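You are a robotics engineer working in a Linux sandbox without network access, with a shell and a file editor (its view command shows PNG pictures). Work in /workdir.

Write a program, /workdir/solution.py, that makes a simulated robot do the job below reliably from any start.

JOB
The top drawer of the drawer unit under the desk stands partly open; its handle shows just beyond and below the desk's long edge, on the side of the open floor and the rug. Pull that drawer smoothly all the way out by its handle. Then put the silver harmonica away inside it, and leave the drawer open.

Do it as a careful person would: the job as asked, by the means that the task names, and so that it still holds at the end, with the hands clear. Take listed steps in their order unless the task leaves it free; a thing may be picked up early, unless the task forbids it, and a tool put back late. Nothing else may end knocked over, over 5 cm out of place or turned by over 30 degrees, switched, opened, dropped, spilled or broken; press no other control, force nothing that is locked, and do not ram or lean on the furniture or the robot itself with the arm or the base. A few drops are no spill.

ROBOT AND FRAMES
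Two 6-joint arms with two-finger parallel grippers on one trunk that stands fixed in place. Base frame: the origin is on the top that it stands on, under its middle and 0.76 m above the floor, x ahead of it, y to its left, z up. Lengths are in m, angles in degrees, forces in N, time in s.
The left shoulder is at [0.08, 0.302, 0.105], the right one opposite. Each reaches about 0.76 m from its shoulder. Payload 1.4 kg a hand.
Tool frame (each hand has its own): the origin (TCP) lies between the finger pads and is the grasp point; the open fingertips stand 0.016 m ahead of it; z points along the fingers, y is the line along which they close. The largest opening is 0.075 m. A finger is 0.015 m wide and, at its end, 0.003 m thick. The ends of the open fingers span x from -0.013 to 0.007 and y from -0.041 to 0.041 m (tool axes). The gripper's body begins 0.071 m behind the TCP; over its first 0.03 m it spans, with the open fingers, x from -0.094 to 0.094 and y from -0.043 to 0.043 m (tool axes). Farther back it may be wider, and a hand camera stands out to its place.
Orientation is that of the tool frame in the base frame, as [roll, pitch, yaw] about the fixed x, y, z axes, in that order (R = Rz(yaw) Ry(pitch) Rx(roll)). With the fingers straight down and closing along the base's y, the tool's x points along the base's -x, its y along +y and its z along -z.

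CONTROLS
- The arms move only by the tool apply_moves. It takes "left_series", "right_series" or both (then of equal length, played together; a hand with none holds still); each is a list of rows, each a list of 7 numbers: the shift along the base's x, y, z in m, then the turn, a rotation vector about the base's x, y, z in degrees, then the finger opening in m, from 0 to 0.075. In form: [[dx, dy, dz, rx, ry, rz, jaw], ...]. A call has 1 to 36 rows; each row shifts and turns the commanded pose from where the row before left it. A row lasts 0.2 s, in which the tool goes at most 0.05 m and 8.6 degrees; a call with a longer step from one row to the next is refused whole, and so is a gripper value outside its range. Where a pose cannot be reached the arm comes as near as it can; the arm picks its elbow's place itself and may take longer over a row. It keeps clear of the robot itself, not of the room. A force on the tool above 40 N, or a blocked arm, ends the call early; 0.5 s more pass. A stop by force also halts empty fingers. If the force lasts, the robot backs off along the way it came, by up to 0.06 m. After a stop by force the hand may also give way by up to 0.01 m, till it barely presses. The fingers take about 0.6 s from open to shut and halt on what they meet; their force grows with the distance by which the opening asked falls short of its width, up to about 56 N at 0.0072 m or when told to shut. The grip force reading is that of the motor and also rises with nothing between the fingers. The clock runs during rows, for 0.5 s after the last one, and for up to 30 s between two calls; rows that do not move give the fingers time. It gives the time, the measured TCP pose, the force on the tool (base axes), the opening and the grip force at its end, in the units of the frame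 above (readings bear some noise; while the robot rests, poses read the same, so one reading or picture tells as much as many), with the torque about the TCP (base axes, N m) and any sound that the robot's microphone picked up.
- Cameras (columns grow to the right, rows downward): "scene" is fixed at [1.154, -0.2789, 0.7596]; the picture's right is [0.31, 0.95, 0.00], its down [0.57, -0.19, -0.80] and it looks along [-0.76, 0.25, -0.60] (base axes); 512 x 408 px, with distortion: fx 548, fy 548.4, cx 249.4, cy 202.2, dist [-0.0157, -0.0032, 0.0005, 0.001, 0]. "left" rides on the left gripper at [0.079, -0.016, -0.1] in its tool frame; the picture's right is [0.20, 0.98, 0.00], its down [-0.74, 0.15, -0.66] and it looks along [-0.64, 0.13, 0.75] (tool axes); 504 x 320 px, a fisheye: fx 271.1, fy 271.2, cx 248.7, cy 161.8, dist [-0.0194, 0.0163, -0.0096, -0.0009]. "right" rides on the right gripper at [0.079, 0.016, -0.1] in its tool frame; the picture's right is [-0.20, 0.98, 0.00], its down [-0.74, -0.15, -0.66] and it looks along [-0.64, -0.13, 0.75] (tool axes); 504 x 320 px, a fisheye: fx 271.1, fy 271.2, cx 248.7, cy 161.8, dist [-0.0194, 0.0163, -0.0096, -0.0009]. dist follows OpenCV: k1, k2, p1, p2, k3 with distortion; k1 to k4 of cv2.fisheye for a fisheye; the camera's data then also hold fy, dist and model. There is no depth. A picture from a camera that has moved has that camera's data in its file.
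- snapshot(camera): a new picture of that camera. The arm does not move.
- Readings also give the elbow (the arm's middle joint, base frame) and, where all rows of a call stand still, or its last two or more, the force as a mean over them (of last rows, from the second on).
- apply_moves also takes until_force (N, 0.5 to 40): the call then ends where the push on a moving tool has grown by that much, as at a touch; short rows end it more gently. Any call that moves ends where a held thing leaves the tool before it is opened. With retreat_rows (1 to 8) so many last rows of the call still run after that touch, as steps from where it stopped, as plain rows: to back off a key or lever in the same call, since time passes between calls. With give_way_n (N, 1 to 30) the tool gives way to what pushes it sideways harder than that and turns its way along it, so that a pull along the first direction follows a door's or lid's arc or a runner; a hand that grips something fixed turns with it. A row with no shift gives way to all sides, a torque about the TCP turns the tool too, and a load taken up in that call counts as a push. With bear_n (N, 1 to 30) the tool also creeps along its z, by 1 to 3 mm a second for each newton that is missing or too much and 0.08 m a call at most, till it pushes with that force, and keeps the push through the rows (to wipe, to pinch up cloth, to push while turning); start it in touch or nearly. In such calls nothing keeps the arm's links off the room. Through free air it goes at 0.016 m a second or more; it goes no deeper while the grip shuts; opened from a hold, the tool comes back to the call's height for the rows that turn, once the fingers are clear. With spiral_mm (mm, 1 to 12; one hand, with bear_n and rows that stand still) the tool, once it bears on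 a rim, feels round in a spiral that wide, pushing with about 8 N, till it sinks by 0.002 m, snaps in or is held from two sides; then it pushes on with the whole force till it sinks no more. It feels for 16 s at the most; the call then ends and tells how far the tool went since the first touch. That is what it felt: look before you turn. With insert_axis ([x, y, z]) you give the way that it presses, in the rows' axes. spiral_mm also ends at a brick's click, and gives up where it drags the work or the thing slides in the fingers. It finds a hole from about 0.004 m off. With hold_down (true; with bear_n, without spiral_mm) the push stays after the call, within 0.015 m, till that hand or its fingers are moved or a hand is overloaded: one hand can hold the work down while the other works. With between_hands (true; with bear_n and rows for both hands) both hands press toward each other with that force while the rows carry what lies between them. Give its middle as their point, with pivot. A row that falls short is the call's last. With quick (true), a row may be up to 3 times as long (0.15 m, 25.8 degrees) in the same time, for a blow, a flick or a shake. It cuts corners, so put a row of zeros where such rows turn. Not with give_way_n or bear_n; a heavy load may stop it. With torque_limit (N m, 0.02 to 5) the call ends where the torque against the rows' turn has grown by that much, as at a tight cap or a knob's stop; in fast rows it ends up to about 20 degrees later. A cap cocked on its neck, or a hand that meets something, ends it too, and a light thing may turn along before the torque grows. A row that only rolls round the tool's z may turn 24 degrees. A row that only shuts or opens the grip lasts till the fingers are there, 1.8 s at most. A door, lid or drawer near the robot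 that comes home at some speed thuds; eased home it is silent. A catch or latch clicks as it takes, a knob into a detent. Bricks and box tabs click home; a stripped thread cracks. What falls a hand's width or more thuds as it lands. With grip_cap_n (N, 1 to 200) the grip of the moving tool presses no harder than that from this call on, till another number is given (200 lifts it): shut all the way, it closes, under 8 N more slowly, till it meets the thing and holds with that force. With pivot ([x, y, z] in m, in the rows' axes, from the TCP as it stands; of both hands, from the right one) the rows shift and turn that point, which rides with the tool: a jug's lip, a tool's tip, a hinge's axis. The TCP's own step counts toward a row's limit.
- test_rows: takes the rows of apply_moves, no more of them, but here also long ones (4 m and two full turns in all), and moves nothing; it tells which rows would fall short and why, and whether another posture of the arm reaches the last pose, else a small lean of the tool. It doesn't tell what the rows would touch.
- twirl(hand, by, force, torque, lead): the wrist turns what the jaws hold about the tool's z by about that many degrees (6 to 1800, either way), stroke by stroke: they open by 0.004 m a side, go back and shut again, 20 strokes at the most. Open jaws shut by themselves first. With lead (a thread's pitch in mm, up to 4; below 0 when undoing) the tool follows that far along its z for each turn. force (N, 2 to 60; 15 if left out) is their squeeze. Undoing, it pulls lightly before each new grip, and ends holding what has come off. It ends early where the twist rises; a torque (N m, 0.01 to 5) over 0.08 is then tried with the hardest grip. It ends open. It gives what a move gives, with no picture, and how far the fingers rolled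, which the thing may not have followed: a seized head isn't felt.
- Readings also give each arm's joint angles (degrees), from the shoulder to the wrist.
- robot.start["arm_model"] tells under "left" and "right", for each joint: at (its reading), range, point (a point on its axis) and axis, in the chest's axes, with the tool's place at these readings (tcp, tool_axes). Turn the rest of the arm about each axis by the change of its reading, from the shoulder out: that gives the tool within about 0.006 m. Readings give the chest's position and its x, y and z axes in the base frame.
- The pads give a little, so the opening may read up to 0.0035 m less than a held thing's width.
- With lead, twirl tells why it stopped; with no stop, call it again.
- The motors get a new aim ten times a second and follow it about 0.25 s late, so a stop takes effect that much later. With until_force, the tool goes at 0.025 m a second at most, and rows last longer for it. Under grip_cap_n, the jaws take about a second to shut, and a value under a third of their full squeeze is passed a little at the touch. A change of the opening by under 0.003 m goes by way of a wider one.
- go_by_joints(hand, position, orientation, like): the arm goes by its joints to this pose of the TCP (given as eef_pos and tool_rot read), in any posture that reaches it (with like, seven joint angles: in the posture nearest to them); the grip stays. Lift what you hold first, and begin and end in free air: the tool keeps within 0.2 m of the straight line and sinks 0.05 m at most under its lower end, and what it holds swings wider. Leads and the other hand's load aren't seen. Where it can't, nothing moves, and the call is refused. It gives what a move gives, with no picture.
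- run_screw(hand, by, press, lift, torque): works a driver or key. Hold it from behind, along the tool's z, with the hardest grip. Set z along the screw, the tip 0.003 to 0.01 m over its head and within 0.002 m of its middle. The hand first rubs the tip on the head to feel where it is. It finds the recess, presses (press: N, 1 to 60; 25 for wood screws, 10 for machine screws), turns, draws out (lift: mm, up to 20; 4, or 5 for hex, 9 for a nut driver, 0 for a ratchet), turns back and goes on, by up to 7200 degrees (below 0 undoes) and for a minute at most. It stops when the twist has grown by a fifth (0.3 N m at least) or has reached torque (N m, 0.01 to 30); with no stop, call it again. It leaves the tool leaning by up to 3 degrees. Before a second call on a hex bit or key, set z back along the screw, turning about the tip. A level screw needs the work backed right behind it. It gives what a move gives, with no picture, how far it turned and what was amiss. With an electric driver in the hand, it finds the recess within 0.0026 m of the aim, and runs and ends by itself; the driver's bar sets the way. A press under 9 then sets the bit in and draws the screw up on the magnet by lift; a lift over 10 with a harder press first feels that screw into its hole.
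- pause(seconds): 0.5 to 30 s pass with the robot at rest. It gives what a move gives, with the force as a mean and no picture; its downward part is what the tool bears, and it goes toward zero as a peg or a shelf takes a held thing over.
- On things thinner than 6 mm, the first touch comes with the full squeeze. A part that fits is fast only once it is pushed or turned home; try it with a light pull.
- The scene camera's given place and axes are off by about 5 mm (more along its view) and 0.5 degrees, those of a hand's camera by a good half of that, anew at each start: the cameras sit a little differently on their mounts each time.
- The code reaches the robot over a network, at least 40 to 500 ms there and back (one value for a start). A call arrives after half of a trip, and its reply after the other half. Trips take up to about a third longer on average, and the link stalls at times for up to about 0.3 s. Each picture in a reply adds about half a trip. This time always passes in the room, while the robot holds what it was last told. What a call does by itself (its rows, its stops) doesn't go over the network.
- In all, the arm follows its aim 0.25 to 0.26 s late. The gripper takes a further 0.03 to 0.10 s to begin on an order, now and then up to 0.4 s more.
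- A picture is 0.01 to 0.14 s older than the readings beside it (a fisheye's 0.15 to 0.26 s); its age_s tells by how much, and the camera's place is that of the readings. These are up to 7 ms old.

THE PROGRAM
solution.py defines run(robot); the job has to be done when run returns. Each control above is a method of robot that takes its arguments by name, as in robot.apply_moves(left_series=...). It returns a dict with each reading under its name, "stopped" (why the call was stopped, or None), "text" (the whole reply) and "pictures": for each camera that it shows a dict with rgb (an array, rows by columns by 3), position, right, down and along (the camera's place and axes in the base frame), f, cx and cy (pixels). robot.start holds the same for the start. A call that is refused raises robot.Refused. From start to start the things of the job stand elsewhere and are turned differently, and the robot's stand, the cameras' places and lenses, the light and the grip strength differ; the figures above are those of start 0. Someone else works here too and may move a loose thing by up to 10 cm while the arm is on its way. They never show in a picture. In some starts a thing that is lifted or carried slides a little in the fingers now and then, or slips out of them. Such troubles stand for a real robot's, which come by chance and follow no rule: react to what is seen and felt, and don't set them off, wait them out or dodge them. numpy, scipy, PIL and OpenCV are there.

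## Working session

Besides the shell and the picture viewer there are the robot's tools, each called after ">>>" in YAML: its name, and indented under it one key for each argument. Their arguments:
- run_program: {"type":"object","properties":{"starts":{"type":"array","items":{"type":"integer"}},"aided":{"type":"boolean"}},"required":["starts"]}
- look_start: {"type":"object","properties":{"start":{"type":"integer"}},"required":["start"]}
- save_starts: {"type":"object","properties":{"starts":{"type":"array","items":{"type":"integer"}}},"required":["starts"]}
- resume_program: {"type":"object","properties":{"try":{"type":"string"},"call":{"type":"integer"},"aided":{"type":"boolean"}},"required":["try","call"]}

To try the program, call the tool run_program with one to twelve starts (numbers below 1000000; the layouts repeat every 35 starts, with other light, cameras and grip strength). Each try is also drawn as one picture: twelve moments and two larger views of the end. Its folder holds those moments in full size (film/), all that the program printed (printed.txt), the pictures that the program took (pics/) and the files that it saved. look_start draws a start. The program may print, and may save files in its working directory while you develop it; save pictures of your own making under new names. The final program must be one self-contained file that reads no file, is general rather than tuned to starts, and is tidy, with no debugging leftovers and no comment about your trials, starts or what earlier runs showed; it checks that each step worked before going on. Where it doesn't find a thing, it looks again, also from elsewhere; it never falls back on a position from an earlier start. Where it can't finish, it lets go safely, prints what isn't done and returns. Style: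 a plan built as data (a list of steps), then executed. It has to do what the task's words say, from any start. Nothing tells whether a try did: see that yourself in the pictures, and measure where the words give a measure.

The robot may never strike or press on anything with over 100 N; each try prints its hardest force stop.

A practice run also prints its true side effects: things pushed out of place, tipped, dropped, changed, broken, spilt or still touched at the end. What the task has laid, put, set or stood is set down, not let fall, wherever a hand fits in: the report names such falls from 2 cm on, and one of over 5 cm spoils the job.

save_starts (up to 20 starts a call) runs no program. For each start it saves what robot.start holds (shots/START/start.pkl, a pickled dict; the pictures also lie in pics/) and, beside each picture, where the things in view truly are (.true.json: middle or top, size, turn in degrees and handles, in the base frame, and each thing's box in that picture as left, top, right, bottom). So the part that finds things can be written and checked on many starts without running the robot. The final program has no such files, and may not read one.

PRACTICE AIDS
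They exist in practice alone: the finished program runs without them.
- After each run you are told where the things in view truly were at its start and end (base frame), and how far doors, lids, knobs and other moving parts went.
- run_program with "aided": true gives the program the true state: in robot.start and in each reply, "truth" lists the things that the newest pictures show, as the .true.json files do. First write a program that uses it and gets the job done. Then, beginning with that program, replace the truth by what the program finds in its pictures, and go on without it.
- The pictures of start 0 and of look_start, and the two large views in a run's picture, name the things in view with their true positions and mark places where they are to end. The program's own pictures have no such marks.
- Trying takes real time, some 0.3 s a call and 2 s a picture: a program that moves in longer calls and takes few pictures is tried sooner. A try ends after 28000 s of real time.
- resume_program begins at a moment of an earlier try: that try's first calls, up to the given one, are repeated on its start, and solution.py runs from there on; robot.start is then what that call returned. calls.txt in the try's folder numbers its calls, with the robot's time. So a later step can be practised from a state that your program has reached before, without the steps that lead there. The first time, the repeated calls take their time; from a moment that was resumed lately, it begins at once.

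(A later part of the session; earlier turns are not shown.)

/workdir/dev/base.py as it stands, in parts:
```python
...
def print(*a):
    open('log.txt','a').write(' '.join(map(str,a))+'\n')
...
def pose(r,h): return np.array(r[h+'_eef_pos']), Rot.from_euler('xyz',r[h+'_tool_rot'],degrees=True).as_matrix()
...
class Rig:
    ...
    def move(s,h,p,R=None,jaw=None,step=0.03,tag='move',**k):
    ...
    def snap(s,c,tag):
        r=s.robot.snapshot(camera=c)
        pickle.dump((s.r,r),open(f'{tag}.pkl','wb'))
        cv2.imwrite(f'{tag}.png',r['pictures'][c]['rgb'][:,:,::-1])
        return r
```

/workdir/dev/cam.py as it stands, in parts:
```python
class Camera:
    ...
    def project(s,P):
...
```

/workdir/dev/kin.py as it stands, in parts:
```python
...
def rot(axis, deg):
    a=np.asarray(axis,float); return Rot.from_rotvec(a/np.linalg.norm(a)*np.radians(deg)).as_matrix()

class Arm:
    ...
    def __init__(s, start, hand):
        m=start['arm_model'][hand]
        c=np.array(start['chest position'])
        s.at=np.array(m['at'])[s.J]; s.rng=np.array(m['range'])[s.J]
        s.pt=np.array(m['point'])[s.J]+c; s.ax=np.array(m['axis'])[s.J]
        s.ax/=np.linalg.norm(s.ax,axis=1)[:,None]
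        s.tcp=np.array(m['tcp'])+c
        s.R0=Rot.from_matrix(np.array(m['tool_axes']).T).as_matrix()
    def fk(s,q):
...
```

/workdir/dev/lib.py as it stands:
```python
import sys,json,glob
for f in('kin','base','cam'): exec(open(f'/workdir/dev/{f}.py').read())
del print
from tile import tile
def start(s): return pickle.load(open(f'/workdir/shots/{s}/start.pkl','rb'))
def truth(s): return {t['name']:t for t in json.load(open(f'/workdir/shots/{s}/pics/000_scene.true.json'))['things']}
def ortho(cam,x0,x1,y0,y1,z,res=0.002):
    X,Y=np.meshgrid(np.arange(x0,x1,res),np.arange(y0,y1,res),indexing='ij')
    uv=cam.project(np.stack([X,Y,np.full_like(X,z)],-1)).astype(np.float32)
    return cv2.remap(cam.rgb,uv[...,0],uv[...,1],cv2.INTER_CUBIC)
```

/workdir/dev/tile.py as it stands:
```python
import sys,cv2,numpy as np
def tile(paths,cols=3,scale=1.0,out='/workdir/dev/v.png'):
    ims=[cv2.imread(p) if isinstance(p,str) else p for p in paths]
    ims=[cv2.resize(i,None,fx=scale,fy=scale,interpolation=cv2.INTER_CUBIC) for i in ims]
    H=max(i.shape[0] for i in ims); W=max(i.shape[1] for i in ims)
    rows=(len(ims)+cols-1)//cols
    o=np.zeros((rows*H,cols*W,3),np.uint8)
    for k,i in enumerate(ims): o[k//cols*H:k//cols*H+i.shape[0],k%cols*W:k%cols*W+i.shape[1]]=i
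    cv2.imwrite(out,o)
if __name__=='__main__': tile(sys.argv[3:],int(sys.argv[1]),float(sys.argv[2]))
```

View /workdir/dev/v.png

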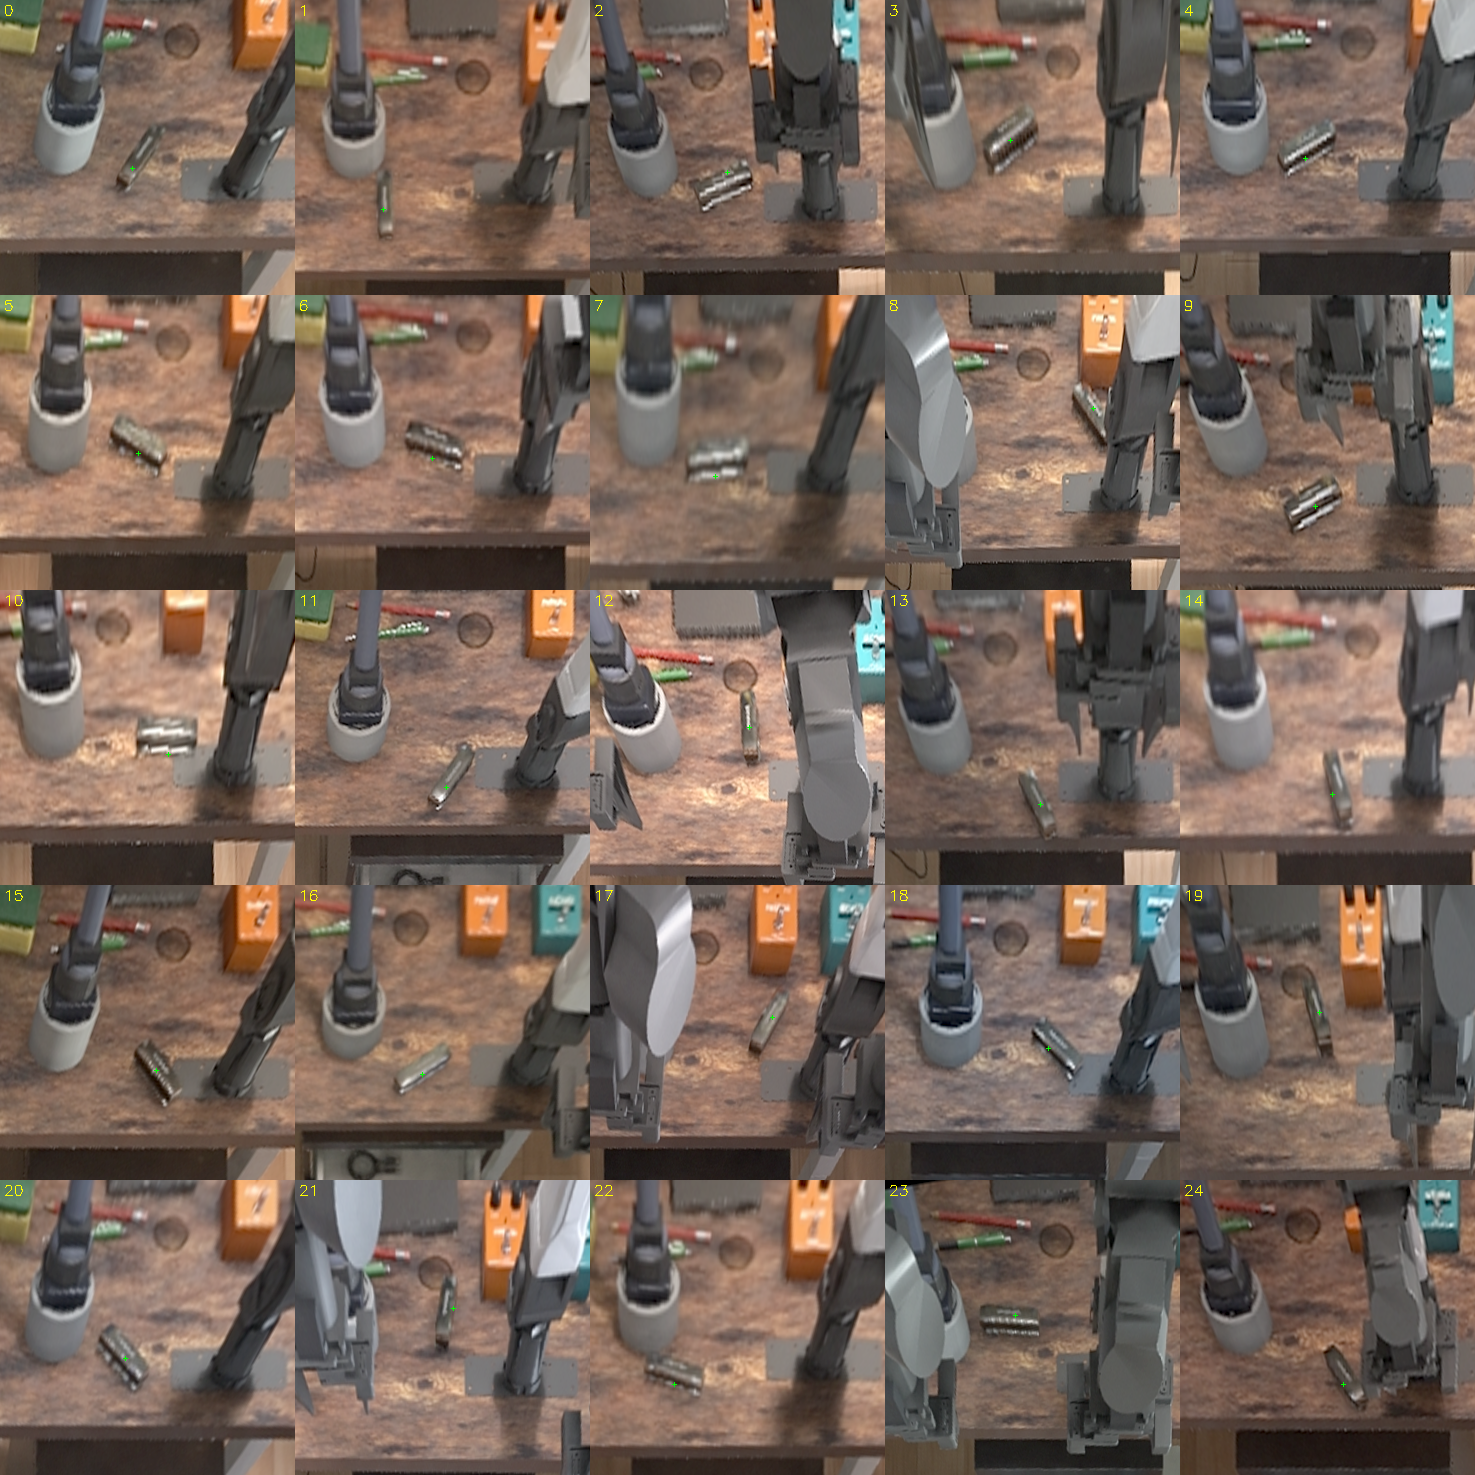

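```bash
cd /workdir && cat > dev/e3.py <<'E'
def run(robot):
    g=Rig(robot); arm=Arm(robot.start,'left')
    g.move('right',[0.35,-0.28,0.15])
    for i,yaw in enumerate((0,90,-90)):
        g.move('left',[0.45,0.25,-0.02],rot([0,0,1],yaw)@D); g.snap('scene',f'g{i}')
    g.move('left',[0.45,0.25,-0.02],rot([0,0,1],0)@D,jaw=0.03); g.snap('scene','g3')
    g.move('left',[0.3,0.2,0.1],rot([0,0,1],-30)@D,jaw=0.075)
    g.move('left',[0.12,0.13,0.1],rot([0,0,1],-60)@D); g.snap('scene','g4'); g.snap('left','g5')
    def test(p,R):
        p0,R0=g.cmd['left']
        r=robot.test_rows(left_series=[[*map(float,np.array(p)-p0),*map(float,np.degrees(Rot.from_matrix(R@R0.T).as_rotvec())),0.075]])
        print(p,{k:v for k,v in r.items() if k!='truth'})
    test([0.1,0.15,0.03],rot([0,0,1],-70)@D)
    test([0.03,0.187,0.02],rot([0,0,1],-91)@D)
    test([0.03,0.05,0.02],rot([0,0,1],-91)@D)
    test([-0.011,0.113,0.02],rot([0,0,1],-51)@D)
    test([0.1,0.15,-0.03],rot([0,0,1],-70)@D)
    test([0.9,0.15,-0.03],rot([0,0,1],-70)@D)
E
cat dev/kin.py dev/base.py dev/e3.py > solution.py
```

```text
(no output)
```

>>> run_program:
  starts: [3]
  aided: true

```text
start 3: the program ran to its end; ended at 25 s after 19 calls; force stops 0; side effects: pedestal drawer3 was not taken as far as it goes; picture: runs/006_start3/film.png
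truly, at the start (base frame, m): top pedestal drawer middle [0.087, 0.22, -0.257], slid to 0.21 (shut 0.0, open 0.455); harmonica middle [-0.011, 0.113, 0.011], turned 129.0 degrees; top pedestal drawer inside top [0.027, 0.22, -0.27], turned 90.0 degrees; memory stick middle [0.178, 0.307, -0.266], turned 145.0 degrees; sticky notes middle [0.192, 0.12, -0.265], turned 96.0 degrees
truly, at the end (base frame, m): top pedestal drawer middle [0.087, 0.22, -0.257], slid to 0.21 (shut 0.0, open 0.455); harmonica middle [-0.011, 0.113, 0.011], turned 129.0 degrees; top pedestal drawer inside top [0.027, 0.22, -0.27], turned 90.0 degrees; pen middle [-0.16, 0.05, 0.005], turned -84.0 degrees; pencil middle [-0.2, 0.07, 0.004], turned -96.0 degrees; drive pedal middle [-0.18, 0.315, 0.018], turned 90.0 degrees; coiled cable middle [0.06, 0.167, -0.263], turned 92.0 degrees; sticky notes middle [0.192, 0.12, -0.265], turned 96.0 degrees; forward arrow key middle [0.435, -0.614, 0.009], slid to -0.0 (shut 0.0, open 0.002); down arrow key middle [0.453, -0.613, 0.009], slid to -0.0 (shut 0.0, open 0.002); back arrow key middle [0.471, -0.612, 0.009], slid to -0.0 (shut 0.0, open 0.002); sponge middle [-0.19, -0.09, 0.016]; menu key middle [0.489, -0.61, 0.009], slid to -0.0 (shut 0.0, open 0.002); computer mouse middle [0.303, -0.643, 0.023], turned -172.0 degrees; second shift key middle [0.443, -0.632, 0.01], slid to -0.0 (shut 0.0, open 0.002); second alt key middle [0.51, -0.609, 0.009], slid to -0.0 (shut 0.0, open 0.002)
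truly, parts that move: top pedestal drawer slides from 0 (shut) to 455 (open) mm: 210 at the start, 210 to 210 on the way, 210 at the end; forward arrow key slides from 0 (shut) to 2 (open) mm: -0 at the start, -0 to -0 on the way, -0 at the end; down arrow key slides from 0 (shut) to 2 (open) mm: -0 at the start, -0 to -0 on the way, -0 at the end; back arrow key slides from 0 (shut) to 2 (open) mm: -0 at the start, -0 to -0 on the way, -0 at the end; menu key slides from 0 (shut) to 2 (open) mm: -0 at the start, -0 to -0 on the way, -0 at the end; second shift key slides from 0 (shut) to 2 (open) mm: -0 at the start, -0 to -0 on the way, -0 at the end; second alt key slides from 0 (shut) to 2 (open) mm: -0 at the start, -0 to -0 on the way, -0 at the end; up arrow key slides from 0 (shut) to 2 (open) mm: -0 at the start, -0 to -0 on the way, -0 at the end
```

```bash
cd /workdir && tail -n 7 runs/006_start3/log.txt | cut -c1-700; cd dev; cat > t6.py <<'E'
from lib import *
ims=[]
for n in('g0','g1','g2'):
    a,rr=pickle.load(open(f'../runs/006_start3/{n}.pkl','rb')); p,R=pose(a,'left'); c=Camera(rr['pictures']['scene'])
    A,B=np.meshgrid(np.arange(0.24,-0.06,-0.0006),np.arange(-0.15,0.15,0.0006),indexing='ij')
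    ax=p+R@[-0.02,0,0]
    uv=c.project(np.stack([np.full_like(A,ax[0]),p[1]+B,p[2]+A],-1)).astype(np.float32)
    im=cv2.remap(c.rgb,uv[...,0],uv[...,1],cv2.INTER_CUBIC)[:,:,::-1]; im=(255*(im/255)**0.6).astype(np.uint8).copy()
    for y in np.arange(-0.14,0.15,0.02):
        for z in np.arange(-0.04,0.24,0.02): cv2.circle(im,(int((y+0.15)/0.0006),int((0.24-z)/0.0006)),3 if abs(y)+abs(z)<1e-6 else 1,(0,255,0),-1)
    ims.append(im)
ims+=[f'../runs/006_start3/g{i}.png' for i in(1,4,5)]
tile(ims,3,1)
E
python3 t6.py
```

```text
move left t 22.7 p [0.121  0.1303 0.0998] err [ 1.  0. -0.] rerr [-0.2 -0.  -0.1] F [0.9, -2.6, 0.9] w 0.0746 0.1 q [68.2, -10.5, 0.0, 119.8, 70.5, 89.9, 8.1] None
[0.1, 0.15, 0.03] {'stopped': None, 'text': 'every row is in reach', 'every row is in reach': '', 'pictures': {}}
[0.03, 0.187, 0.02] {'stopped': None, 'text': "left hand would fall short: row 1 (row 1: the arm would meet the robot's body; short by 0.05 m and 12.0 degrees; no clear posture reaches the last pose from here)", 'left hand would fall short': "row 1 (row 1: the arm would meet the robot's body; short by 0.05 m and 12.0 degrees; no clear posture reaches the last pose from here)", 'pictures': {}}
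[0.03, 0.05, 0.02] {'stopped': None, 'text': "left hand would fall short: row 1 (row 1: the arm would meet the robot's body; short by 0.064 m and 14.0 degrees; no clear posture reaches the last pose from here)", 'left hand would fall short': "row 1 (row 1: the arm would meet the robot's body; short by 0.064 m and 14.0 degrees; no clear posture reaches the last pose from here)", 'pictures': {}}
[-0.011, 0.113, 0.02] {'stopped': None, 'text': "left hand would fall short: row 1 (row 1: the arm would meet the robot's body; short by 0.049 m and 3.0 degrees; no clear posture reaches the last pose from here; it does with the tool turned by [-19.0, 23.0, 0.0] degrees about the base axes)", 'left hand would fall short': "row 1 (row 1: the arm would meet the robot's body; short by 0.049 m and 3.0 degrees; no clear posture reaches the last pose from here; it does with the tool turned by [-19.0, 23.0, 0.0] degrees about the base axes)", 'pictures': {}}
[0.1, 0.15, -0.03] {'stopped': None, 'text': "left hand would fall short: row 1 (row 1: the arm would meet the robot's body; short by 0.035 m and 3.0 degrees; no clear posture reaches the last pose from here; it does with the tool turned by [6.0, 14.0, 0.0] degrees about the base axes)", 'left hand would fall short': "row 1 (row 1: the arm would meet the robot's body; short by 0.035 m and 3.0 degrees; no clear posture reaches the last pose from here; it does with the tool turned by [6.0, 14.0, 0.0] degrees about the base axes)", 'pictures': {}}
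[0.9, 0.15, -0.03] {'stopped': None, 'text': 'left hand would fall short: row 1 (row 1: joint 4 at its end (1 is at the shoulder); short by 0.401 m and 5.0 degrees; no clear posture reaches the last pose from here)', 'left hand would fall short': 'row 1 (row 1: joint 4 at its end (1 is at the shoulder); short by 0.401 m and 5.0 degrees; no clear posture reaches the last pose from here)', 'pictures': {}}
```

View /workdir/dev/v.png

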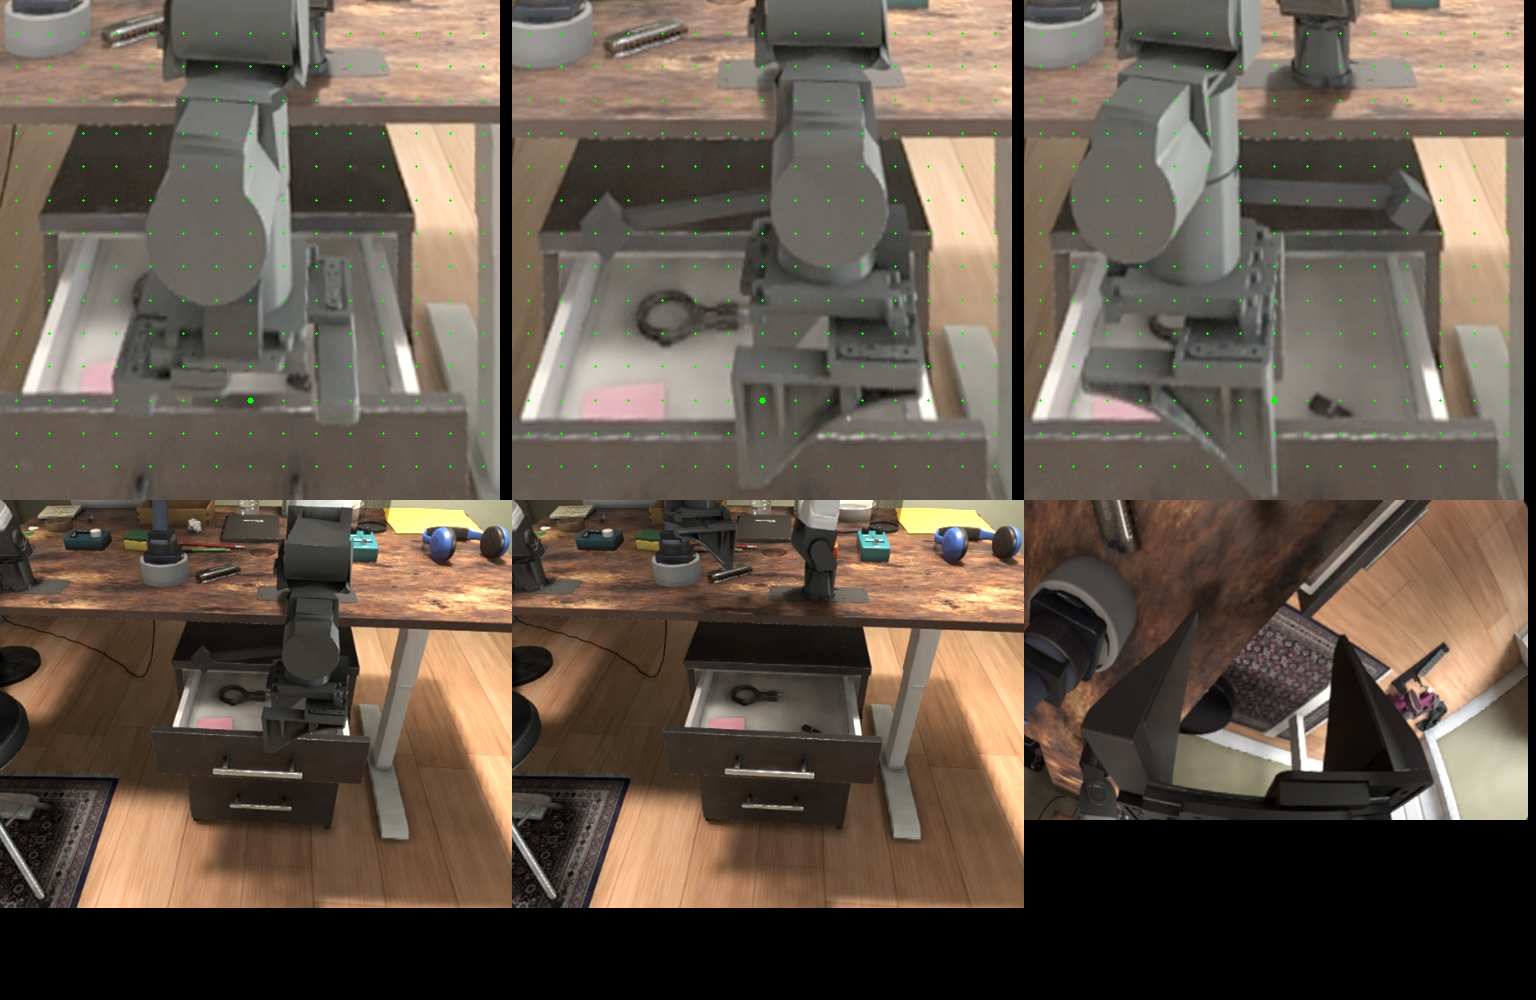

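```bash
cd /workdir/dev && mkdir -p src && cat > src/10_geom.py <<'E'
# ---------------------------------------------------------------- geometry

X, Y, Z = np.eye(3)
DOWN = np.diag([-1.0, 1.0, -1.0])       # fingers straight down, closing along the base's y


def turn(axis, degrees):
    """Rotation matrices about an axis; the angle may be an array."""
    return Rot.from_rotvec(np.radians(degrees)[..., None] * np.asarray(axis, float)).as_matrix()


def tool_axes(yaw, lean=0.0, side=0.0):
    """Fingers down, turned by yaw, leaning about the closing line and then sideways."""
    return turn(Z, yaw) @ turn(Y, lean) @ turn(X, side) @ DOWN


def rotation_between(a, b):
    """Rotation vector in degrees (base axes) that takes orientation a to b."""
    return Rot.from_matrix(b @ np.swapaxes(a, -1, -2)).as_rotvec(degrees=True)


def direction(yaw):
    return np.array([np.cos(np.radians(yaw)), np.sin(np.radians(yaw)), 0.0])


def apply(R, v):
    return np.einsum('...ij,...j->...i', R, v)


def to_segment(points, a, b):
    d = b - a
    t = np.clip(((points - a) * d).sum(-1) / (d * d).sum(-1), 0, 1)
    return np.linalg.norm(points - a - t[..., None] * d, axis=-1)


def to_column(points, centre, radius, top):
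    """Distance to an upright cylinder that stands on the desk."""
    out = np.hypot(points[..., 0] - centre[0], points[..., 1] - centre[1]) - radius
    up = points[..., 2] - top
    return np.hypot(np.maximum(out, 0), np.maximum(up, 0)) + np.minimum(np.maximum(out, up), 0)


def to_box(points, low, high):
    d = np.maximum(np.asarray(low) - points, points - np.asarray(high))
    return np.linalg.norm(np.maximum(d, 0), axis=-1) + np.minimum(d.max(-1), 0)

E
cat > src/20_arm.py <<'E'

# ---------------------------------------------------------------- the arm's model

TRUNK = [(0.053, 0.052), (0.042, 0.095), (0.030, 0.125), (0.020, 2.0)]     # columns: radius, top


def finger_balls(jaw):
    """Balls (x, y, z, radius in the tool frame) that cover both fingers."""
    one = [(0.002, 0.002, 0.012, 0.004), (-0.008, 0.002, 0.012, 0.004), (0.001, 0.003, 0.0, 0.006),
           (-0.016, 0.003, 0.0, 0.006), (0.0, 0.005, -0.018, 0.009), (-0.027, 0.005, -0.018, 0.009),
           (0.0, 0.009, -0.038, 0.012), (-0.022, 0.009, -0.038, 0.012), (-0.043, 0.009, -0.038, 0.012)]
    one += [(x, 0.012, -0.062, 0.015) for x in (0.0, -0.027, -0.054, -0.081)]
    return np.array([(x, s * (y + jaw / 2), z, r) for x, y, z, r in one for s in (-1, 1)])


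BODY_BALLS = np.array(
    [(x, y, -0.083, 0.018) for x in (-0.014, -0.046, -0.078) for y in (-0.04, 0.0, 0.04)]
    + [(-0.044, 0.0, z, 0.031) for z in (-0.11, -0.14, -0.17)] + [(-0.08, 0.0, -0.11, 0.02)]
    + [(0.0, -0.005, -0.122, 0.012), (0.03, -0.009, -0.118, 0.012), (0.06, -0.013, -0.114, 0.012),
       (0.088, -0.018, -0.111, 0.021)])


class Arm:
    """Kinematics of one arm for whole arrays of postures."""
    JOINTS = [0, 1, 3, 4, 5, 6]

    def __init__(self, start, hand):
        model, chest = start['arm_model'][hand], np.array(start['chest position'])
        self.at = np.array(model['at'])[self.JOINTS]
        self.low, self.high = np.array(model['range'])[self.JOINTS].T
        self.points = np.array(model['point'])[self.JOINTS] + chest
        axes = np.array(model['axis'])[self.JOINTS]
        self.axes = axes / np.linalg.norm(axes, axis=1, keepdims=True)
        self.tcp = np.array(model['tcp']) + chest
        self.tool = Rot.from_matrix(np.array(model['tool_axes']).T).as_matrix()

    def forward(self, q):
        """TCP, tool axes, joint points and joint axes."""
        q = np.asarray(q, float)
        R, t = np.broadcast_to(np.eye(3), q.shape[:-1] + (3, 3)), np.zeros(q.shape[:-1] + (3,))
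        points, axes = [], []
        for i, (point, axis) in enumerate(zip(self.points, self.axes)):
            points.append(R @ point + t)
            axes.append(R @ axis)
            R = R @ turn(axis, q[..., i] - self.at[i])
            t = points[-1] - R @ point
        return R @ self.tcp + t, R @ self.tool, np.stack(points, -2), np.stack(axes, -2)

    def seed(self, p, R):
        """A posture with the arm turned towards the wrist and the hand rolled about right."""
        def heading(v):
            return np.degrees(np.arctan2(v[..., 1], v[..., 0]))
        wrist = p + R @ (self.tool.T @ (self.points[5] - self.tcp))
        towards = heading(wrist - self.points[0])
        q = np.tile([0.0, 30.0, 110.0, 40.0, 90.0, 0.0], p.shape[:-1] + (1,))
        q[..., 0] = towards * self.axes[0, 2]
        q[..., 5] = ((heading(R[..., 1]) - 90 - towards + 180) % 360 - 180) * np.sign(self.axes[5, 2])
        return np.clip(q, self.low, self.high)

    def inverse(self, p, R, near=None):
        """Postures for tool poses, and which of them are reached."""
        p = np.asarray(p, float)
        q = self.seed(p, R) if near is None else np.broadcast_to(near, p.shape[:-1] + (6,)).astype(float)
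        for _ in range(25):
            tcp, tool, points, axes = self.forward(q)
            miss = np.concatenate([p - tcp, 0.2 * np.radians(rotation_between(tool, R))], -1)
            J = np.concatenate([np.cross(axes, tcp[..., None, :] - points), 0.2 * axes], -1)
            step = np.degrees(np.linalg.solve(J @ np.swapaxes(J, -1, -2) + 2e-5 * np.eye(6), J @ miss[..., None])[..., 0])
            if np.abs(step).max() < 0.01:
                break
            q = q + step * np.minimum(1, 25 / (np.abs(step).max(-1, keepdims=True) + 1e-9))
        reached = (np.linalg.norm(miss, axis=-1) < 5e-4) & (self.margin(q) > 0)
        return q, reached

    def margin(self, q):
        """Degrees to the nearest joint limit."""
        return np.minimum(q - self.low, self.high - q).min(-1)

    def balls(self, q, jaw):
        """Centres and radii of balls round the hand and wrist, and the arm's joint points and axes."""
        tcp, tool, points, axes = self.forward(q)
        local = np.vstack([finger_balls(jaw), BODY_BALLS])
        hand = tcp[..., None, :] + local[:, :3] @ np.swapaxes(tool, -1, -2)
        pitch, motor = points[..., 3, :], points[..., 4, :]
        across = axes[..., 3, :]
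        out = axes[..., 4, :] * np.sign(self.axes[4] @ (self.points[4] - self.points[3]))
        wrist = np.stack([motor + 0.008 * out, motor + 0.034 * out, (motor + pitch) / 2 + 0.02 * out,
                          pitch + 0.014 * across, pitch - 0.014 * across], -2)
        radii = np.r_[local[:, 3], 0.036, 0.038, 0.03, 0.038, 0.038]
        return np.concatenate([hand, wrist], -2), radii, points, axes

    def self_clearance(self, q, jaw):
        """Least gap between the hand and the trunk or its own arm."""
        centres, radii, points, axes = self.balls(q, jaw)
        shoulder, elbow, across = points[..., 1:2, :], points[..., 2:3, :], axes[..., 1:2, :]
        gaps = [to_column(centres, (0, 0), r, top) for r, top in TRUNK]
        gaps += [to_column(centres, self.points[0], 0.038, 0.07),
                 to_segment(centres, shoulder - 0.014 * across, shoulder + 0.014 * across) - 0.044,
                 to_segment(centres, shoulder, elbow) - 0.036]
        return (np.min(gaps, 0) - radii).min(-1)

E
cat > lib2.py <<'E'
import sys,json,glob,pickle,time,numpy as np,cv2
from scipy.spatial.transform import Rotation as Rot
from scipy import ndimage
np.set_printoptions(precision=4,suppress=True,linewidth=170)
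for f in sorted(glob.glob('/workdir/dev/src/*.py')): exec(compile(open(f).read(),f,'exec'))
if 'Camera' not in globals(): exec(open('/workdir/dev/cam.py').read())
from tile import tile
def start(s): return pickle.load(open(f'/workdir/shots/{s}/start.pkl','rb'))
def truth(s): return {t['name']:t for t in json.load(open(f'/workdir/shots/{s}/pics/000_scene.true.json'))['things']}
def gam(im,g=0.6): return (255*(im[:,:,::-1]/255)**g).astype(np.uint8).copy()
E
cat > t7.py <<'E'
from lib2 import *
ims=[]
for s,n in((20,None),(11,None),(3,'g2'),(9,None),(12,None),(3,'g4')):
    st=start(s); a=Arm(st,'left'); q=a.at; pic=st['pictures']['scene']
    if n:
        r,rr=pickle.load(open(f'../runs/006_start3/{n}.pkl','rb')); q=np.array(r['left_joint angles'])[a.JOINTS]; pic=rr['pictures']['scene']
    c=Camera(pic); im=cv2.resize(gam(c.rgb),None,fx=2,fy=2,interpolation=cv2.INTER_CUBIC)
    C,r,P,A=a.balls(q,0.075)
    C=list(C); r=list(r)
    for t in np.linspace(0,1,5): C.append(P[1]*t+P[2]*(1-t)); r.append(0.036)
    C+=[P[1]+0.014*A[1],P[1]-0.014*A[1]]; r+=[0.044,0.044]
    for p,rr in zip(C,r): cv2.circle(im,tuple((c.project(p)*2+0.5).astype(int)),int(2*c.f[0]*rr/((p-c.pos)@c.R[:,2])),(0,255,0),1)
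    th=np.linspace(0,6.3,30)
    for cx,rr,top in [((0,0),rr,min(t,0.3)) for rr,t in TRUNK]+[((0,0),0.053,0),(a.points[0],0.038,0.0)]:
        cv2.polylines(im,[(c.project(np.stack([cx[0]+rr*np.cos(th),cx[1]+rr*np.sin(th),np.full(30,top)],-1))*2+0.5).astype(np.int32)],False,(0,255,255))
    u=int(c.project([0.15,0.18,0.1])[0]*2); u=int(np.clip(u-250,0,1024-560)); ims.append(im[:(560 if n=='g2' else 440),u:u+560])
tile(ims,3,0.9)
E
python3 t7.py
```

```text
(no output)
```

View /workdir/dev/v.png

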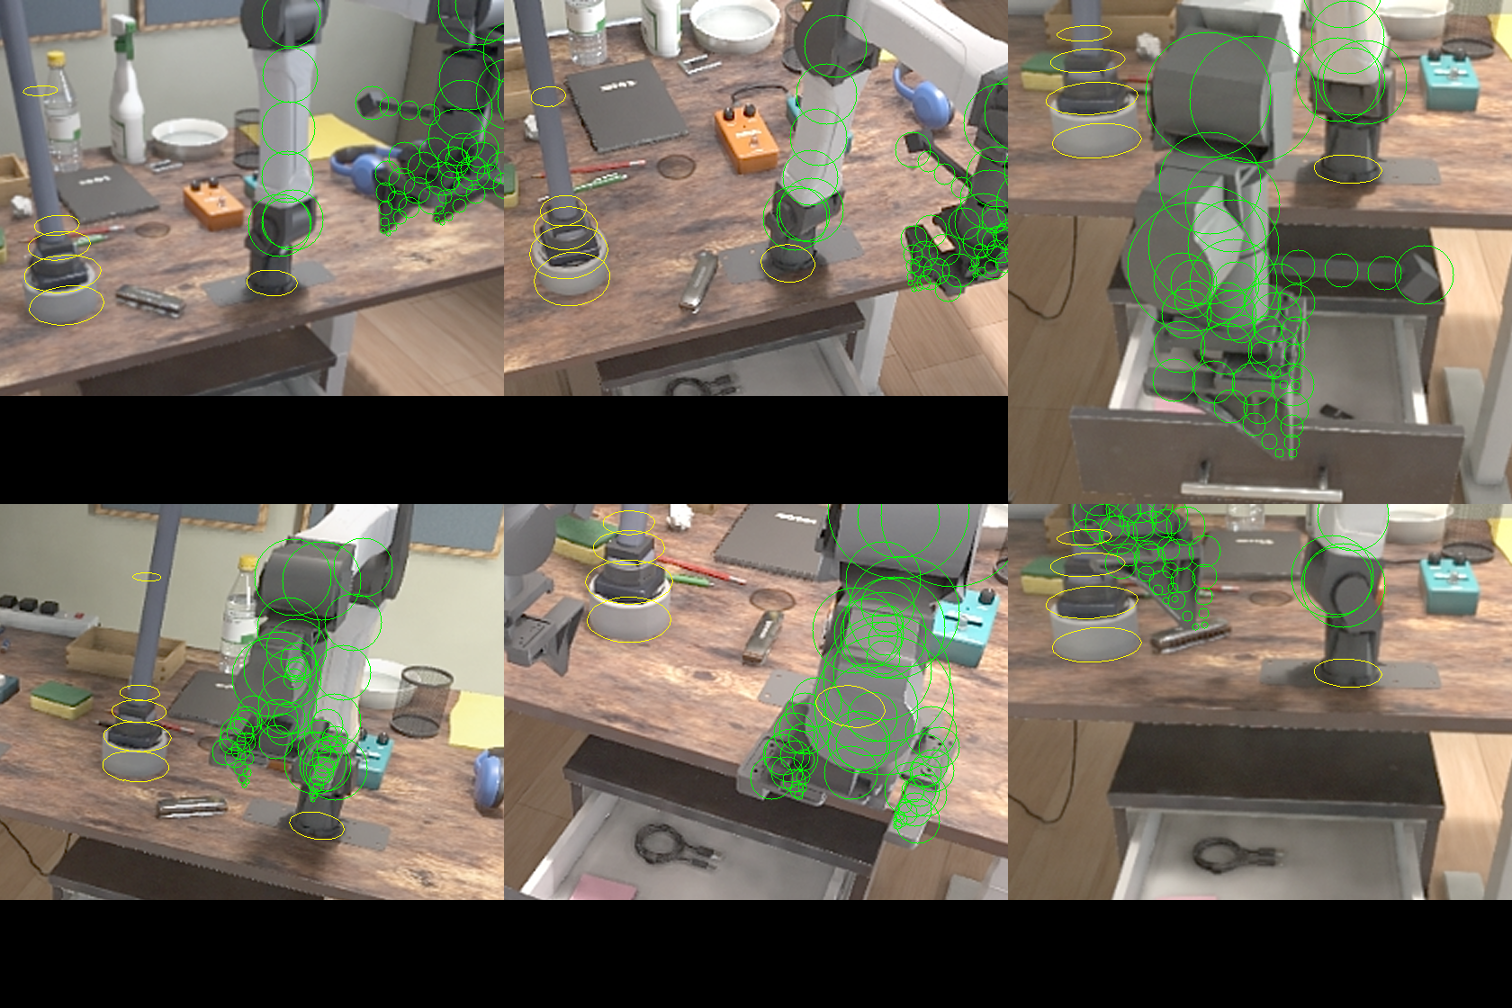

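```bash
cd /workdir && cat > dev/e4.py <<'E'
def run(robot):
    g=Rig(robot); arm=Arm(robot.start,'left')
    g.move('right',[0.35,-0.28,0.15])
    rng=np.random.default_rng(0)
    home=np.array([40,-35,140,75,90,80.])
    p,R,_,_=arm.forward(home); print(p,arm.self_clearance(home,0.06))
    g.move('left',[0.25,0.25,0.12],rot([0,0,1],45)@D,jaw=0.06)
    g.move('left',p,R)
    out=[]
    while len(out)<300:
        via=home.copy(); via[0]=rng.uniform(50,170); via[5]=rng.choice([80,-80]) if False else 80
        t=np.array([rng.uniform(-0.09,0.15),rng.uniform(0.03,0.27),rng.uniform(0.02,0.08)])
        Rt=tool_axes(np.array(rng.uniform(-180,180)),np.array(rng.uniform(-35,35)),np.array(rng.uniform(-10,10)))
        q,ok=arm.inverse(t,Rt)
        if not ok or arm.margin(q)<3 or arm.self_clearance(q,0.06)>0.0: continue
        path=np.linspace(via,q,200); c=arm.self_clearance(path,0.06)
        if c[0]<0.035: continue
        i0=np.argmax(c<0.035); i1=np.argmax(c<-0.015) if c.min()<-0.015 else 199
        qs=np.vstack([np.linspace(home,via,7)[1:],np.linspace(via,path[i0],7)[1:],np.linspace(path[i0],path[i1],25)[1:]])
        P,Rs,_,_=arm.forward(np.vstack([home,qs]))
        rows=np.c_[np.diff(P,axis=0),rotation_between(Rs[:-1],Rs[1:]),np.full(36,0.06)]
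        try: r=robot.test_rows(left_series=rows.tolist())
        except robot.Refused as e: print(e); continue
        out.append((qs,r['text']))
    pickle.dump(out,open('probe.pkl','wb'))
E
cat > dev/mk.sh <<'E'
cd /workdir; (sed -n 1,5p dev/kin.py; cat dev/src/10_geom.py dev/src/20_arm.py dev/base.py dev/$1) > solution.py
E
sh dev/mk.sh e4.py; cd dev; python3 -c "
from lib2 import *
a=Arm(start(3),'left')
for h in([40,-35,140,75,90,80.],[100,-35,140,75,90,80.],[100,-45,145,80,90,80.],[100,-40,135,85,90,80.]): print(a.forward(h)[0],a.self_clearance(np.array(h),0.06))"
```

```text
[0.1186 0.1941 0.0756] 0.00302821164802251
[-0.0024  0.1961  0.0756] 0.003028211648022392
[0.0038 0.2313 0.0681] -0.03330077795113192
[0.0013 0.217  0.1055] -0.007167012181534977
```

```bash
cd /workdir/dev; python3 -c "
from lib2 import *
a=Arm(start(3),'left')
for h in([100,-25,135,70,90,80.],[100,-20,130,70,90,80.],[100,-15,130,65,90,80.],[100,-25,125,80,90,80.],[100,-25,130,60,90,80.],[100,-25,130,60,90,0.]): print(h,a.forward(h)[0],a.self_clearance(np.array(h),0.06))"
sed -i 's/\[40,-35,140,75,90,80.\]/[40,-25,130,66,90,80.]/; s/c\[0\]<0.035/c[0]<0.025/; s/argmax(c<0.035)/argmax(c<0.025)/' e4.py; sh mk.sh e4.py;  python3 -c "
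from lib2 import *
a=Arm(start(3),'left')
for j in range(40,170,20): print(j,a.self_clearance(np.array([j,-25,130,66,90,80.]),0.06))"
```

```text
[100, -25, 135, 70, 90, 80.0] [-0.009   0.1583  0.0767] 0.015423538088052323
[100, -20, 130, 70, 90, 80.0] [-0.0127  0.1373  0.0855] -0.005719013998509444
[100, -15, 130, 65, 90, 80.0] [-0.016   0.119   0.0707] -0.024087102481510216
[100, -25, 125, 80, 90, 80.0] [-0.0092  0.1574  0.1206] 0.014485301899013987
[100, -25, 130, 60, 90, 80.0] [-0.0201  0.0954  0.1048] -0.0025569864865357464
[100, -25, 130, 60, 90, 0.0] [0.0286 0.1224 0.0954] -0.0025569864865357464
40 0.0728584421497763
60 0.046496426062041366
80 0.040246942288454296
100 0.0033813984513193715
120 0.049817070159483536
140 0.07285844214977616
160 0.07285844214977619
```

```bash
cd /workdir/dev; sed -i 's/\[40,-25,130,66,90,80.\]/[40,-27,134,71,90,80.]/' e4.py; sh mk.sh e4.py;  python3 -c "
from lib2 import *
a=Arm(start(3),'left')
for j in range(40,170,20): print(j,a.self_clearance(np.array([j,-27,134,71,90,80.]),0.06))"
```

```text
40 0.04114040486091092
60 0.041140404860910945
80 0.04114040486091089
100 0.020058452971188613
120 0.04114040486091074
140 0.04114040486091097
160 0.041140404860910876
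```

>>> run_program:
  starts: [2]

```text
start 2: the program ran to its end; ended at 38 s after 303 calls; force stops 0; side effects: pedestal drawer3 was not taken as far as it goes; picture: runs/007_start2/film.png
truly, at the start (base frame, m): top pedestal drawer middle [0.087, 0.12, -0.257], slid to 0.21 (shut 0.0, open 0.455); harmonica middle [0.044, 0.133, 0.011], turned -65.0 degrees; top pedestal drawer inside top [0.027, 0.12, -0.27], turned 90.0 degrees; forward arrow key middle [0.435, -0.714, 0.009], slid to -0.0 (shut 0.0, open 0.002); down arrow key middle [0.453, -0.713, 0.009], slid to -0.0 (shut 0.0, open 0.002); back arrow key middle [0.471, -0.711, 0.009], slid to -0.0 (shut 0.0, open 0.002); menu key middle [0.49, -0.71, 0.009], slid to -0.0 (shut 0.0, open 0.002); second alt key middle [0.51, -0.708, 0.009], slid to -0.0 (shut 0.0, open 0.002)
truly, at the end (base frame, m): top pedestal drawer middle [0.087, 0.12, -0.257], slid to 0.21 (shut 0.0, open 0.455); harmonica middle [0.044, 0.133, 0.011], turned -65.0 degrees; top pedestal drawer inside top [0.027, 0.12, -0.27], turned 90.0 degrees; drive pedal middle [-0.18, 0.215, 0.018], turned 90.0 degrees; memory stick middle [0.178, 0.207, -0.266], turned 145.0 degrees; drive tone knob middle [-0.216, 0.232, 0.043], turned to 135.0 degrees (shut 0.0, open 270.0); echo pedal middle [-0.18, 0.335, 0.018], turned 90.0 degrees; coiled cable middle [0.059, 0.067, -0.263], turned 92.0 degrees; sticky notes middle [0.192, 0.02, -0.265], turned 96.0 degrees; pen middle [-0.16, -0.05, 0.005], turned -84.0 degrees; echo mix knob middle [-0.216, 0.352, 0.043], turned to 135.0 degrees (shut 0.0, open 270.0); pencil middle [-0.2, -0.03, 0.004], turned -96.0 degrees
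truly, parts that move: top pedestal drawer slides from 0 (shut) to 455 (open) mm: 210 at the start, 210 to 210 on the way, 210 at the end; forward arrow key slides from 0 (shut) to 2 (open) mm: -0 at the start, -0 to -0 on the way, -0 at the end; down arrow key slides from 0 (shut) to 2 (open) mm: -0 at the start, -0 to -0 on the way, -0 at the end; back arrow key slides from 0 (shut) to 2 (open) mm: -0 at the start, -0 to -0 on the way, -0 at the end; menu key slides from 0 (shut) to 2 (open) mm: -0 at the start, -0 to -0 on the way, -0 at the end; second alt key slides from 0 (shut) to 2 (open) mm: -0 at the start, -0 to -0 on the way, -0 at the end; drive gain knob turns from 0 (shut) to 270 (open) degrees: 135 at the start, 135 to 135 on the way, 135 at the end; echo mix knob turns from 0 (shut) to 270 (open) degrees: 135 at the start, 135 to 135 on the way, 135 at the end
```

```bash
cd /workdir/dev; cat > t8.py <<'E'
from lib2 import *
import re
a=Arm(start(2),'left'); out=pickle.load(open('../runs/007_start2/probe.pkl','rb'))
nf=len(finger_balls(0.06)); names=['tip']*8+['fin']*10+['beam']*8+['rail']*9+['mot']*3+['box']+['stick']*3+['cam']+['j5a','j5b','brk','j4','j4']
obs=['T0','T1','T2','pole','base','shoulder','upper']
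def parts(q):
    centres,radii,points,axes=a.balls(q,0.06)
    shoulder, elbow, across = points[..., 1:2, :], points[..., 2:3, :], axes[..., 1:2, :]
    gaps = [to_column(centres, (0, 0), r, top) for r, top in TRUNK]
    gaps += [to_column(centres, a.points[0], 0.038, 0.07),to_segment(centres, shoulder - 0.014 * across, shoulder + 0.014 * across) - 0.044,to_segment(centres, shoulder, elbow) - 0.036]
    g=np.array(gaps)-radii; i,j=np.unravel_index(g.argmin(),g.shape); return obs[i],names[j],g.min()
res={}
for k,(qs,t) in enumerate(out):
    if k<3: print(t[:300])
    m=re.search(r'row (\d+): ([^;]*);',t)
    if not m: o,n,c=parts(qs[-1]); res.setdefault((o,n),[]).append(f'<{c*1000:.0f}'); continue
    i=int(m.group(1))-1; o,n,c=parts(qs[i])
    res.setdefault((o,n) if 'body' in m.group(2) else (o,n,m.group(2)),[]).append(f'{c*1000:.0f}'+('*' if i<12 else ''))
for k in sorted(res): print(k,' '.join(sorted(res[k],key=lambda s:float(s.strip('<*')))))
E
python3 t8.py
```

```text
left hand would fall short: row 23, 24, 25, 26, 27, 28, 29, 30, 31, 32, 33, 34, 35, 36 (row 23: the arm would meet the robot's body; short by 0.003 m and 2.0 degrees; no clear posture reaches the last pose from here; it does with the tool turned by [-1.0, -15.0, -2.0] degrees about the base axes)
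left hand would fall short: row 30, 31, 32, 33, 34, 35, 36 (row 30: the arm would meet the robot's body; short by 0.003 m and 1.0 degrees; no clear posture reaches the last pose from here; it does with the tool turned by [13.0, -7.0, -1.0] degrees about the base axes)
left hand would fall short: row 22, 23, 24, 25, 26, 27, 28, 29, 30, 31, 32, 33, 34, 35, 36 (row 22: the arm would meet the robot's body; short by 0.005 m and 3.0 degrees; no clear posture reaches the last pose from here)
('T0', 'fin') <-8 -5 <-4
('T0', 'tip') -6 -5 <-4
('T1', 'beam') -15 <-15 -14 -9 -7 <-5 10 13 19
('T1', 'fin') <-15 <-15 -5 6 9 9 10 24*
('T1', 'rail') <-15 -4
('T2', 'beam') <-16 <-15 <-10 -5 <-4 -3 -2 2 6 9 17 19 24* 24* 24* 24* 24* 24* 25* 25*
('T2', 'cam') <-4 <-3 <-0
('T2', 'rail') -11 -8
('pole', 'beam') <-16 4
('pole', 'cam') <-15
('pole', 'j4') <-15 <-15 -12 24* 24* 24* 25*
('pole', 'j5a') <-16 <-16 <-15 <-14
('pole', 'j5b') <-17 <-16 <-16 <-16 <-16 <-16 <-16 <-16 <-16 <-16 <-16 <-15 <-15 <-15 <-15 <-15 <-15 <-15 <-15 <-15 <-15 <-15 <-15 <-15 <-15 <-15 <-15 <-15 <-15 -15 -14 -13 <-10 <-10 -5 -3 -2 <-1 -0 6 6 6 9 11 11 14 15 15 15 19 19 20 21 22 23 24* 24* 24* 24* 25* 25* 25* 25* 25* 25* 25*
('pole', 'rail') <-16
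('shoulder', 'beam') <-15 <-15 <-15 <-15 <-15 <-15 <-15 <-15 <-15 <-10 -6 -5 <-4 <-3 -3 -3 -2 -2 -2 -1 -1 -0 1 1 2 2 2 3 4 6 8 8 8 9 10 11 12 12 12 13 13 13 14 14 14 15 16 16 16 16 16 17 17 18 18 19 19 19 20 21 22 23 27* 28*
('shoulder', 'cam') <-16 -15 <-15 -9 <-8 -8 -8 -7 -6 <-3 20
('shoulder', 'fin') <-15 <-15 <-15 <-15 <-15 <-15 -6 <-4 -3 -2 -2 -2 -1 -1 -1 -1 -1 -1 0 0 -0 -0 0 -0 -0 1 1 1 1 1 1 1 1 1 2 2 2 2 2 2 3 4 4 6 7 7 8 8 9 11 11 11 12 14 17 18 18 22 22 22 22 25*
('shoulder', 'rail') <-15
('upper', 'cam') <-17 <-17 <-16 <-16 <-16 -15 <-15 <-15 <-15 -15 -11 -11 -10 -10 -10 -9 -9 -8 -7 -7 -6 -5 -4 -4 -0 0 1 1 10 17 18
```

```bash
cd /workdir/dev; cat > t9.py <<'E'
from lib2 import *
import re
from scipy.optimize import minimize
a=Arm(start(2),'left'); out=pickle.load(open('../runs/007_start2/probe.pkl','rb'))
names=np.array(['tip']*8+['fin']*10+['beam']*8+['rail']*9+['mot']*3+['box']+['stick']*3+['cam']+['j5a','j5b','brk','j4','j4'])
Q=[];L=[]
for qs,t in out:
    m=re.search(r'row (\d+): ([^;]*);',t); i=int(m.group(1))-1 if m else 36
    if m and i<12: print(i,qs[i].round(0),t[t.find('(')+1:][:80]) if len(L)<700 else 0
    for j in range(max(0,i-3),i): Q.append(qs[j]);L.append(0)
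    if m: Q.append(qs[i]);L.append(1)
Q=np.array(Q);L=np.array(L)
C,r,P,A=a.balls(Q,0.06)
F=np.array([(np.abs(Q[L==1][:,0]-100)<15).mean()]); print(F)
import collections
print(collections.Counter([int(re.search(r'row (\d+):',t).group(1)) if 'row ' in t and ':' in t else 0 for _,t in out]))
im=np.full((700,1400,3),255,np.uint8)
for k in range(len(Q)):
    for pan,(cen,sel) in enumerate((((0,0),names=='j5b'),((0,0),(names=='beam')|(names=='fin')))):
        c=C[k][sel]; c=c[np.argmin(np.hypot(c[:,0],c[:,1]))]
        cv2.circle(im,(int(c[1]*2500+200+700*pan),int(c[0]*2500+350)),2,(0,0,255) if L[k] else (0,160,0),-1)
for pan in(0,1):
  for rr in(0.02,0.058,0.08): cv2.circle(im,(200+700*pan,350),int(rr*2500),(0,0,0))
cv2.imwrite('v.png',im)
E
python3 t9.py
```

```text
11 [117. -11. 130.  63.  88.  59.] row 12: the arm would meet the robot's body; short by 0.004 m and 0.0 degrees; n
11 [120.  -5. 121.  66.  93.  46.] row 12: the arm would meet the robot's body; short by 0.004 m and 0.0 degrees; n
11 [117. -10. 124.  69.  74.  -3.] row 12: the arm would meet the robot's body; short by 0.009 m and 5.0 degrees; n
11 [117.  -2. 123.  72.  80.  58.] row 12: the arm would meet the robot's body; short by 0.004 m and 1.0 degrees; n
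11 [119.  -6. 121.  62.  87.  82.] row 12: the arm would meet the robot's body; short by 0.013 m and 3.0 degrees; n
11 [117.  -6. 121.  74.  94.  36.] row 12: the arm would meet the robot's body; short by 0.015 m and 8.0 degrees; n
11 [118.  -8. 123.  66.  90.  32.] row 12: the arm would meet the robot's body; short by 0.012 m and 6.0 degrees; n
11 [122.   9. 107.  76.  83.  30.] row 12: the arm would meet the robot's body; short by 0.014 m and 2.0 degrees; n
11 [120.   4. 115.  73.  79.  40.] row 12: the arm would meet the robot's body; short by 0.007 m and 1.0 degrees; n
11 [120.   7. 118.  74.  81.  42.] row 12: the arm would meet the robot's body; short by 0.007 m and 1.0 degrees; n
11 [118. -11. 125.  66.  89.  79.] row 12: the arm would meet the robot's body; short by 0.008 m and 1.0 degrees; n
11 [117.  -6. 127.  70.  95.  23.] row 12: the arm would meet the robot's body; short by 0.005 m and 1.0 degrees; n
11 [117.  -6. 127.  65.  73.  66.] row 12: the arm would meet the robot's body; short by 0.007 m and 2.0 degrees; n
11 [117.  -7. 120.  73.  92.  41.] row 12: the arm would meet the robot's body; short by 0.016 m and 4.0 degrees; n
11 [118. -10. 124.  64.  85.  29.] row 12: the arm would meet the robot's body; short by 0.012 m and 10.0 degrees; 
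11 [117.  -3. 125.  73.  80.  55.] row 12: the arm would meet the robot's body; short by 0.003 m and 1.0 degrees; n
11 [118.  -7. 122.  71.  97.  23.] row 12: the arm would meet the robot's body; short by 0.012 m and 5.0 degrees; n
11 [117.  -6. 134.  67.  91.  25.] row 12: the arm would meet the robot's body; short by 0.007 m and 2.0 degrees; n
11 [118.  -2. 121.  63.  71. -35.] row 12: the arm would meet the robot's body; short by 0.016 m and 9.0 degrees; n
11 [125.  16. 104.  78.  92.  -8.] row 12: the arm would meet the robot's body; short by 0.011 m and 2.0 degrees; n
11 [117.  -8. 128.  66.  82.  56.] row 12: the arm would meet the robot's body; short by 0.005 m and 1.0 degrees; n
[0.3915]
Counter({0: 88, 12: 25, 25: 16, 23: 13, 22: 13, 30: 12, 18: 12, 28: 11, 17: 10, 35: 10, 20: 10, 27: 10, 26: 9, 21: 9, 15: 7, 16: 6, 31: 6, 13: 5, 36: 5, 24: 5, 34: 4, 14: 4, 19: 3, 32: 2, 33: 2, 11: 2, 29: 1})
```

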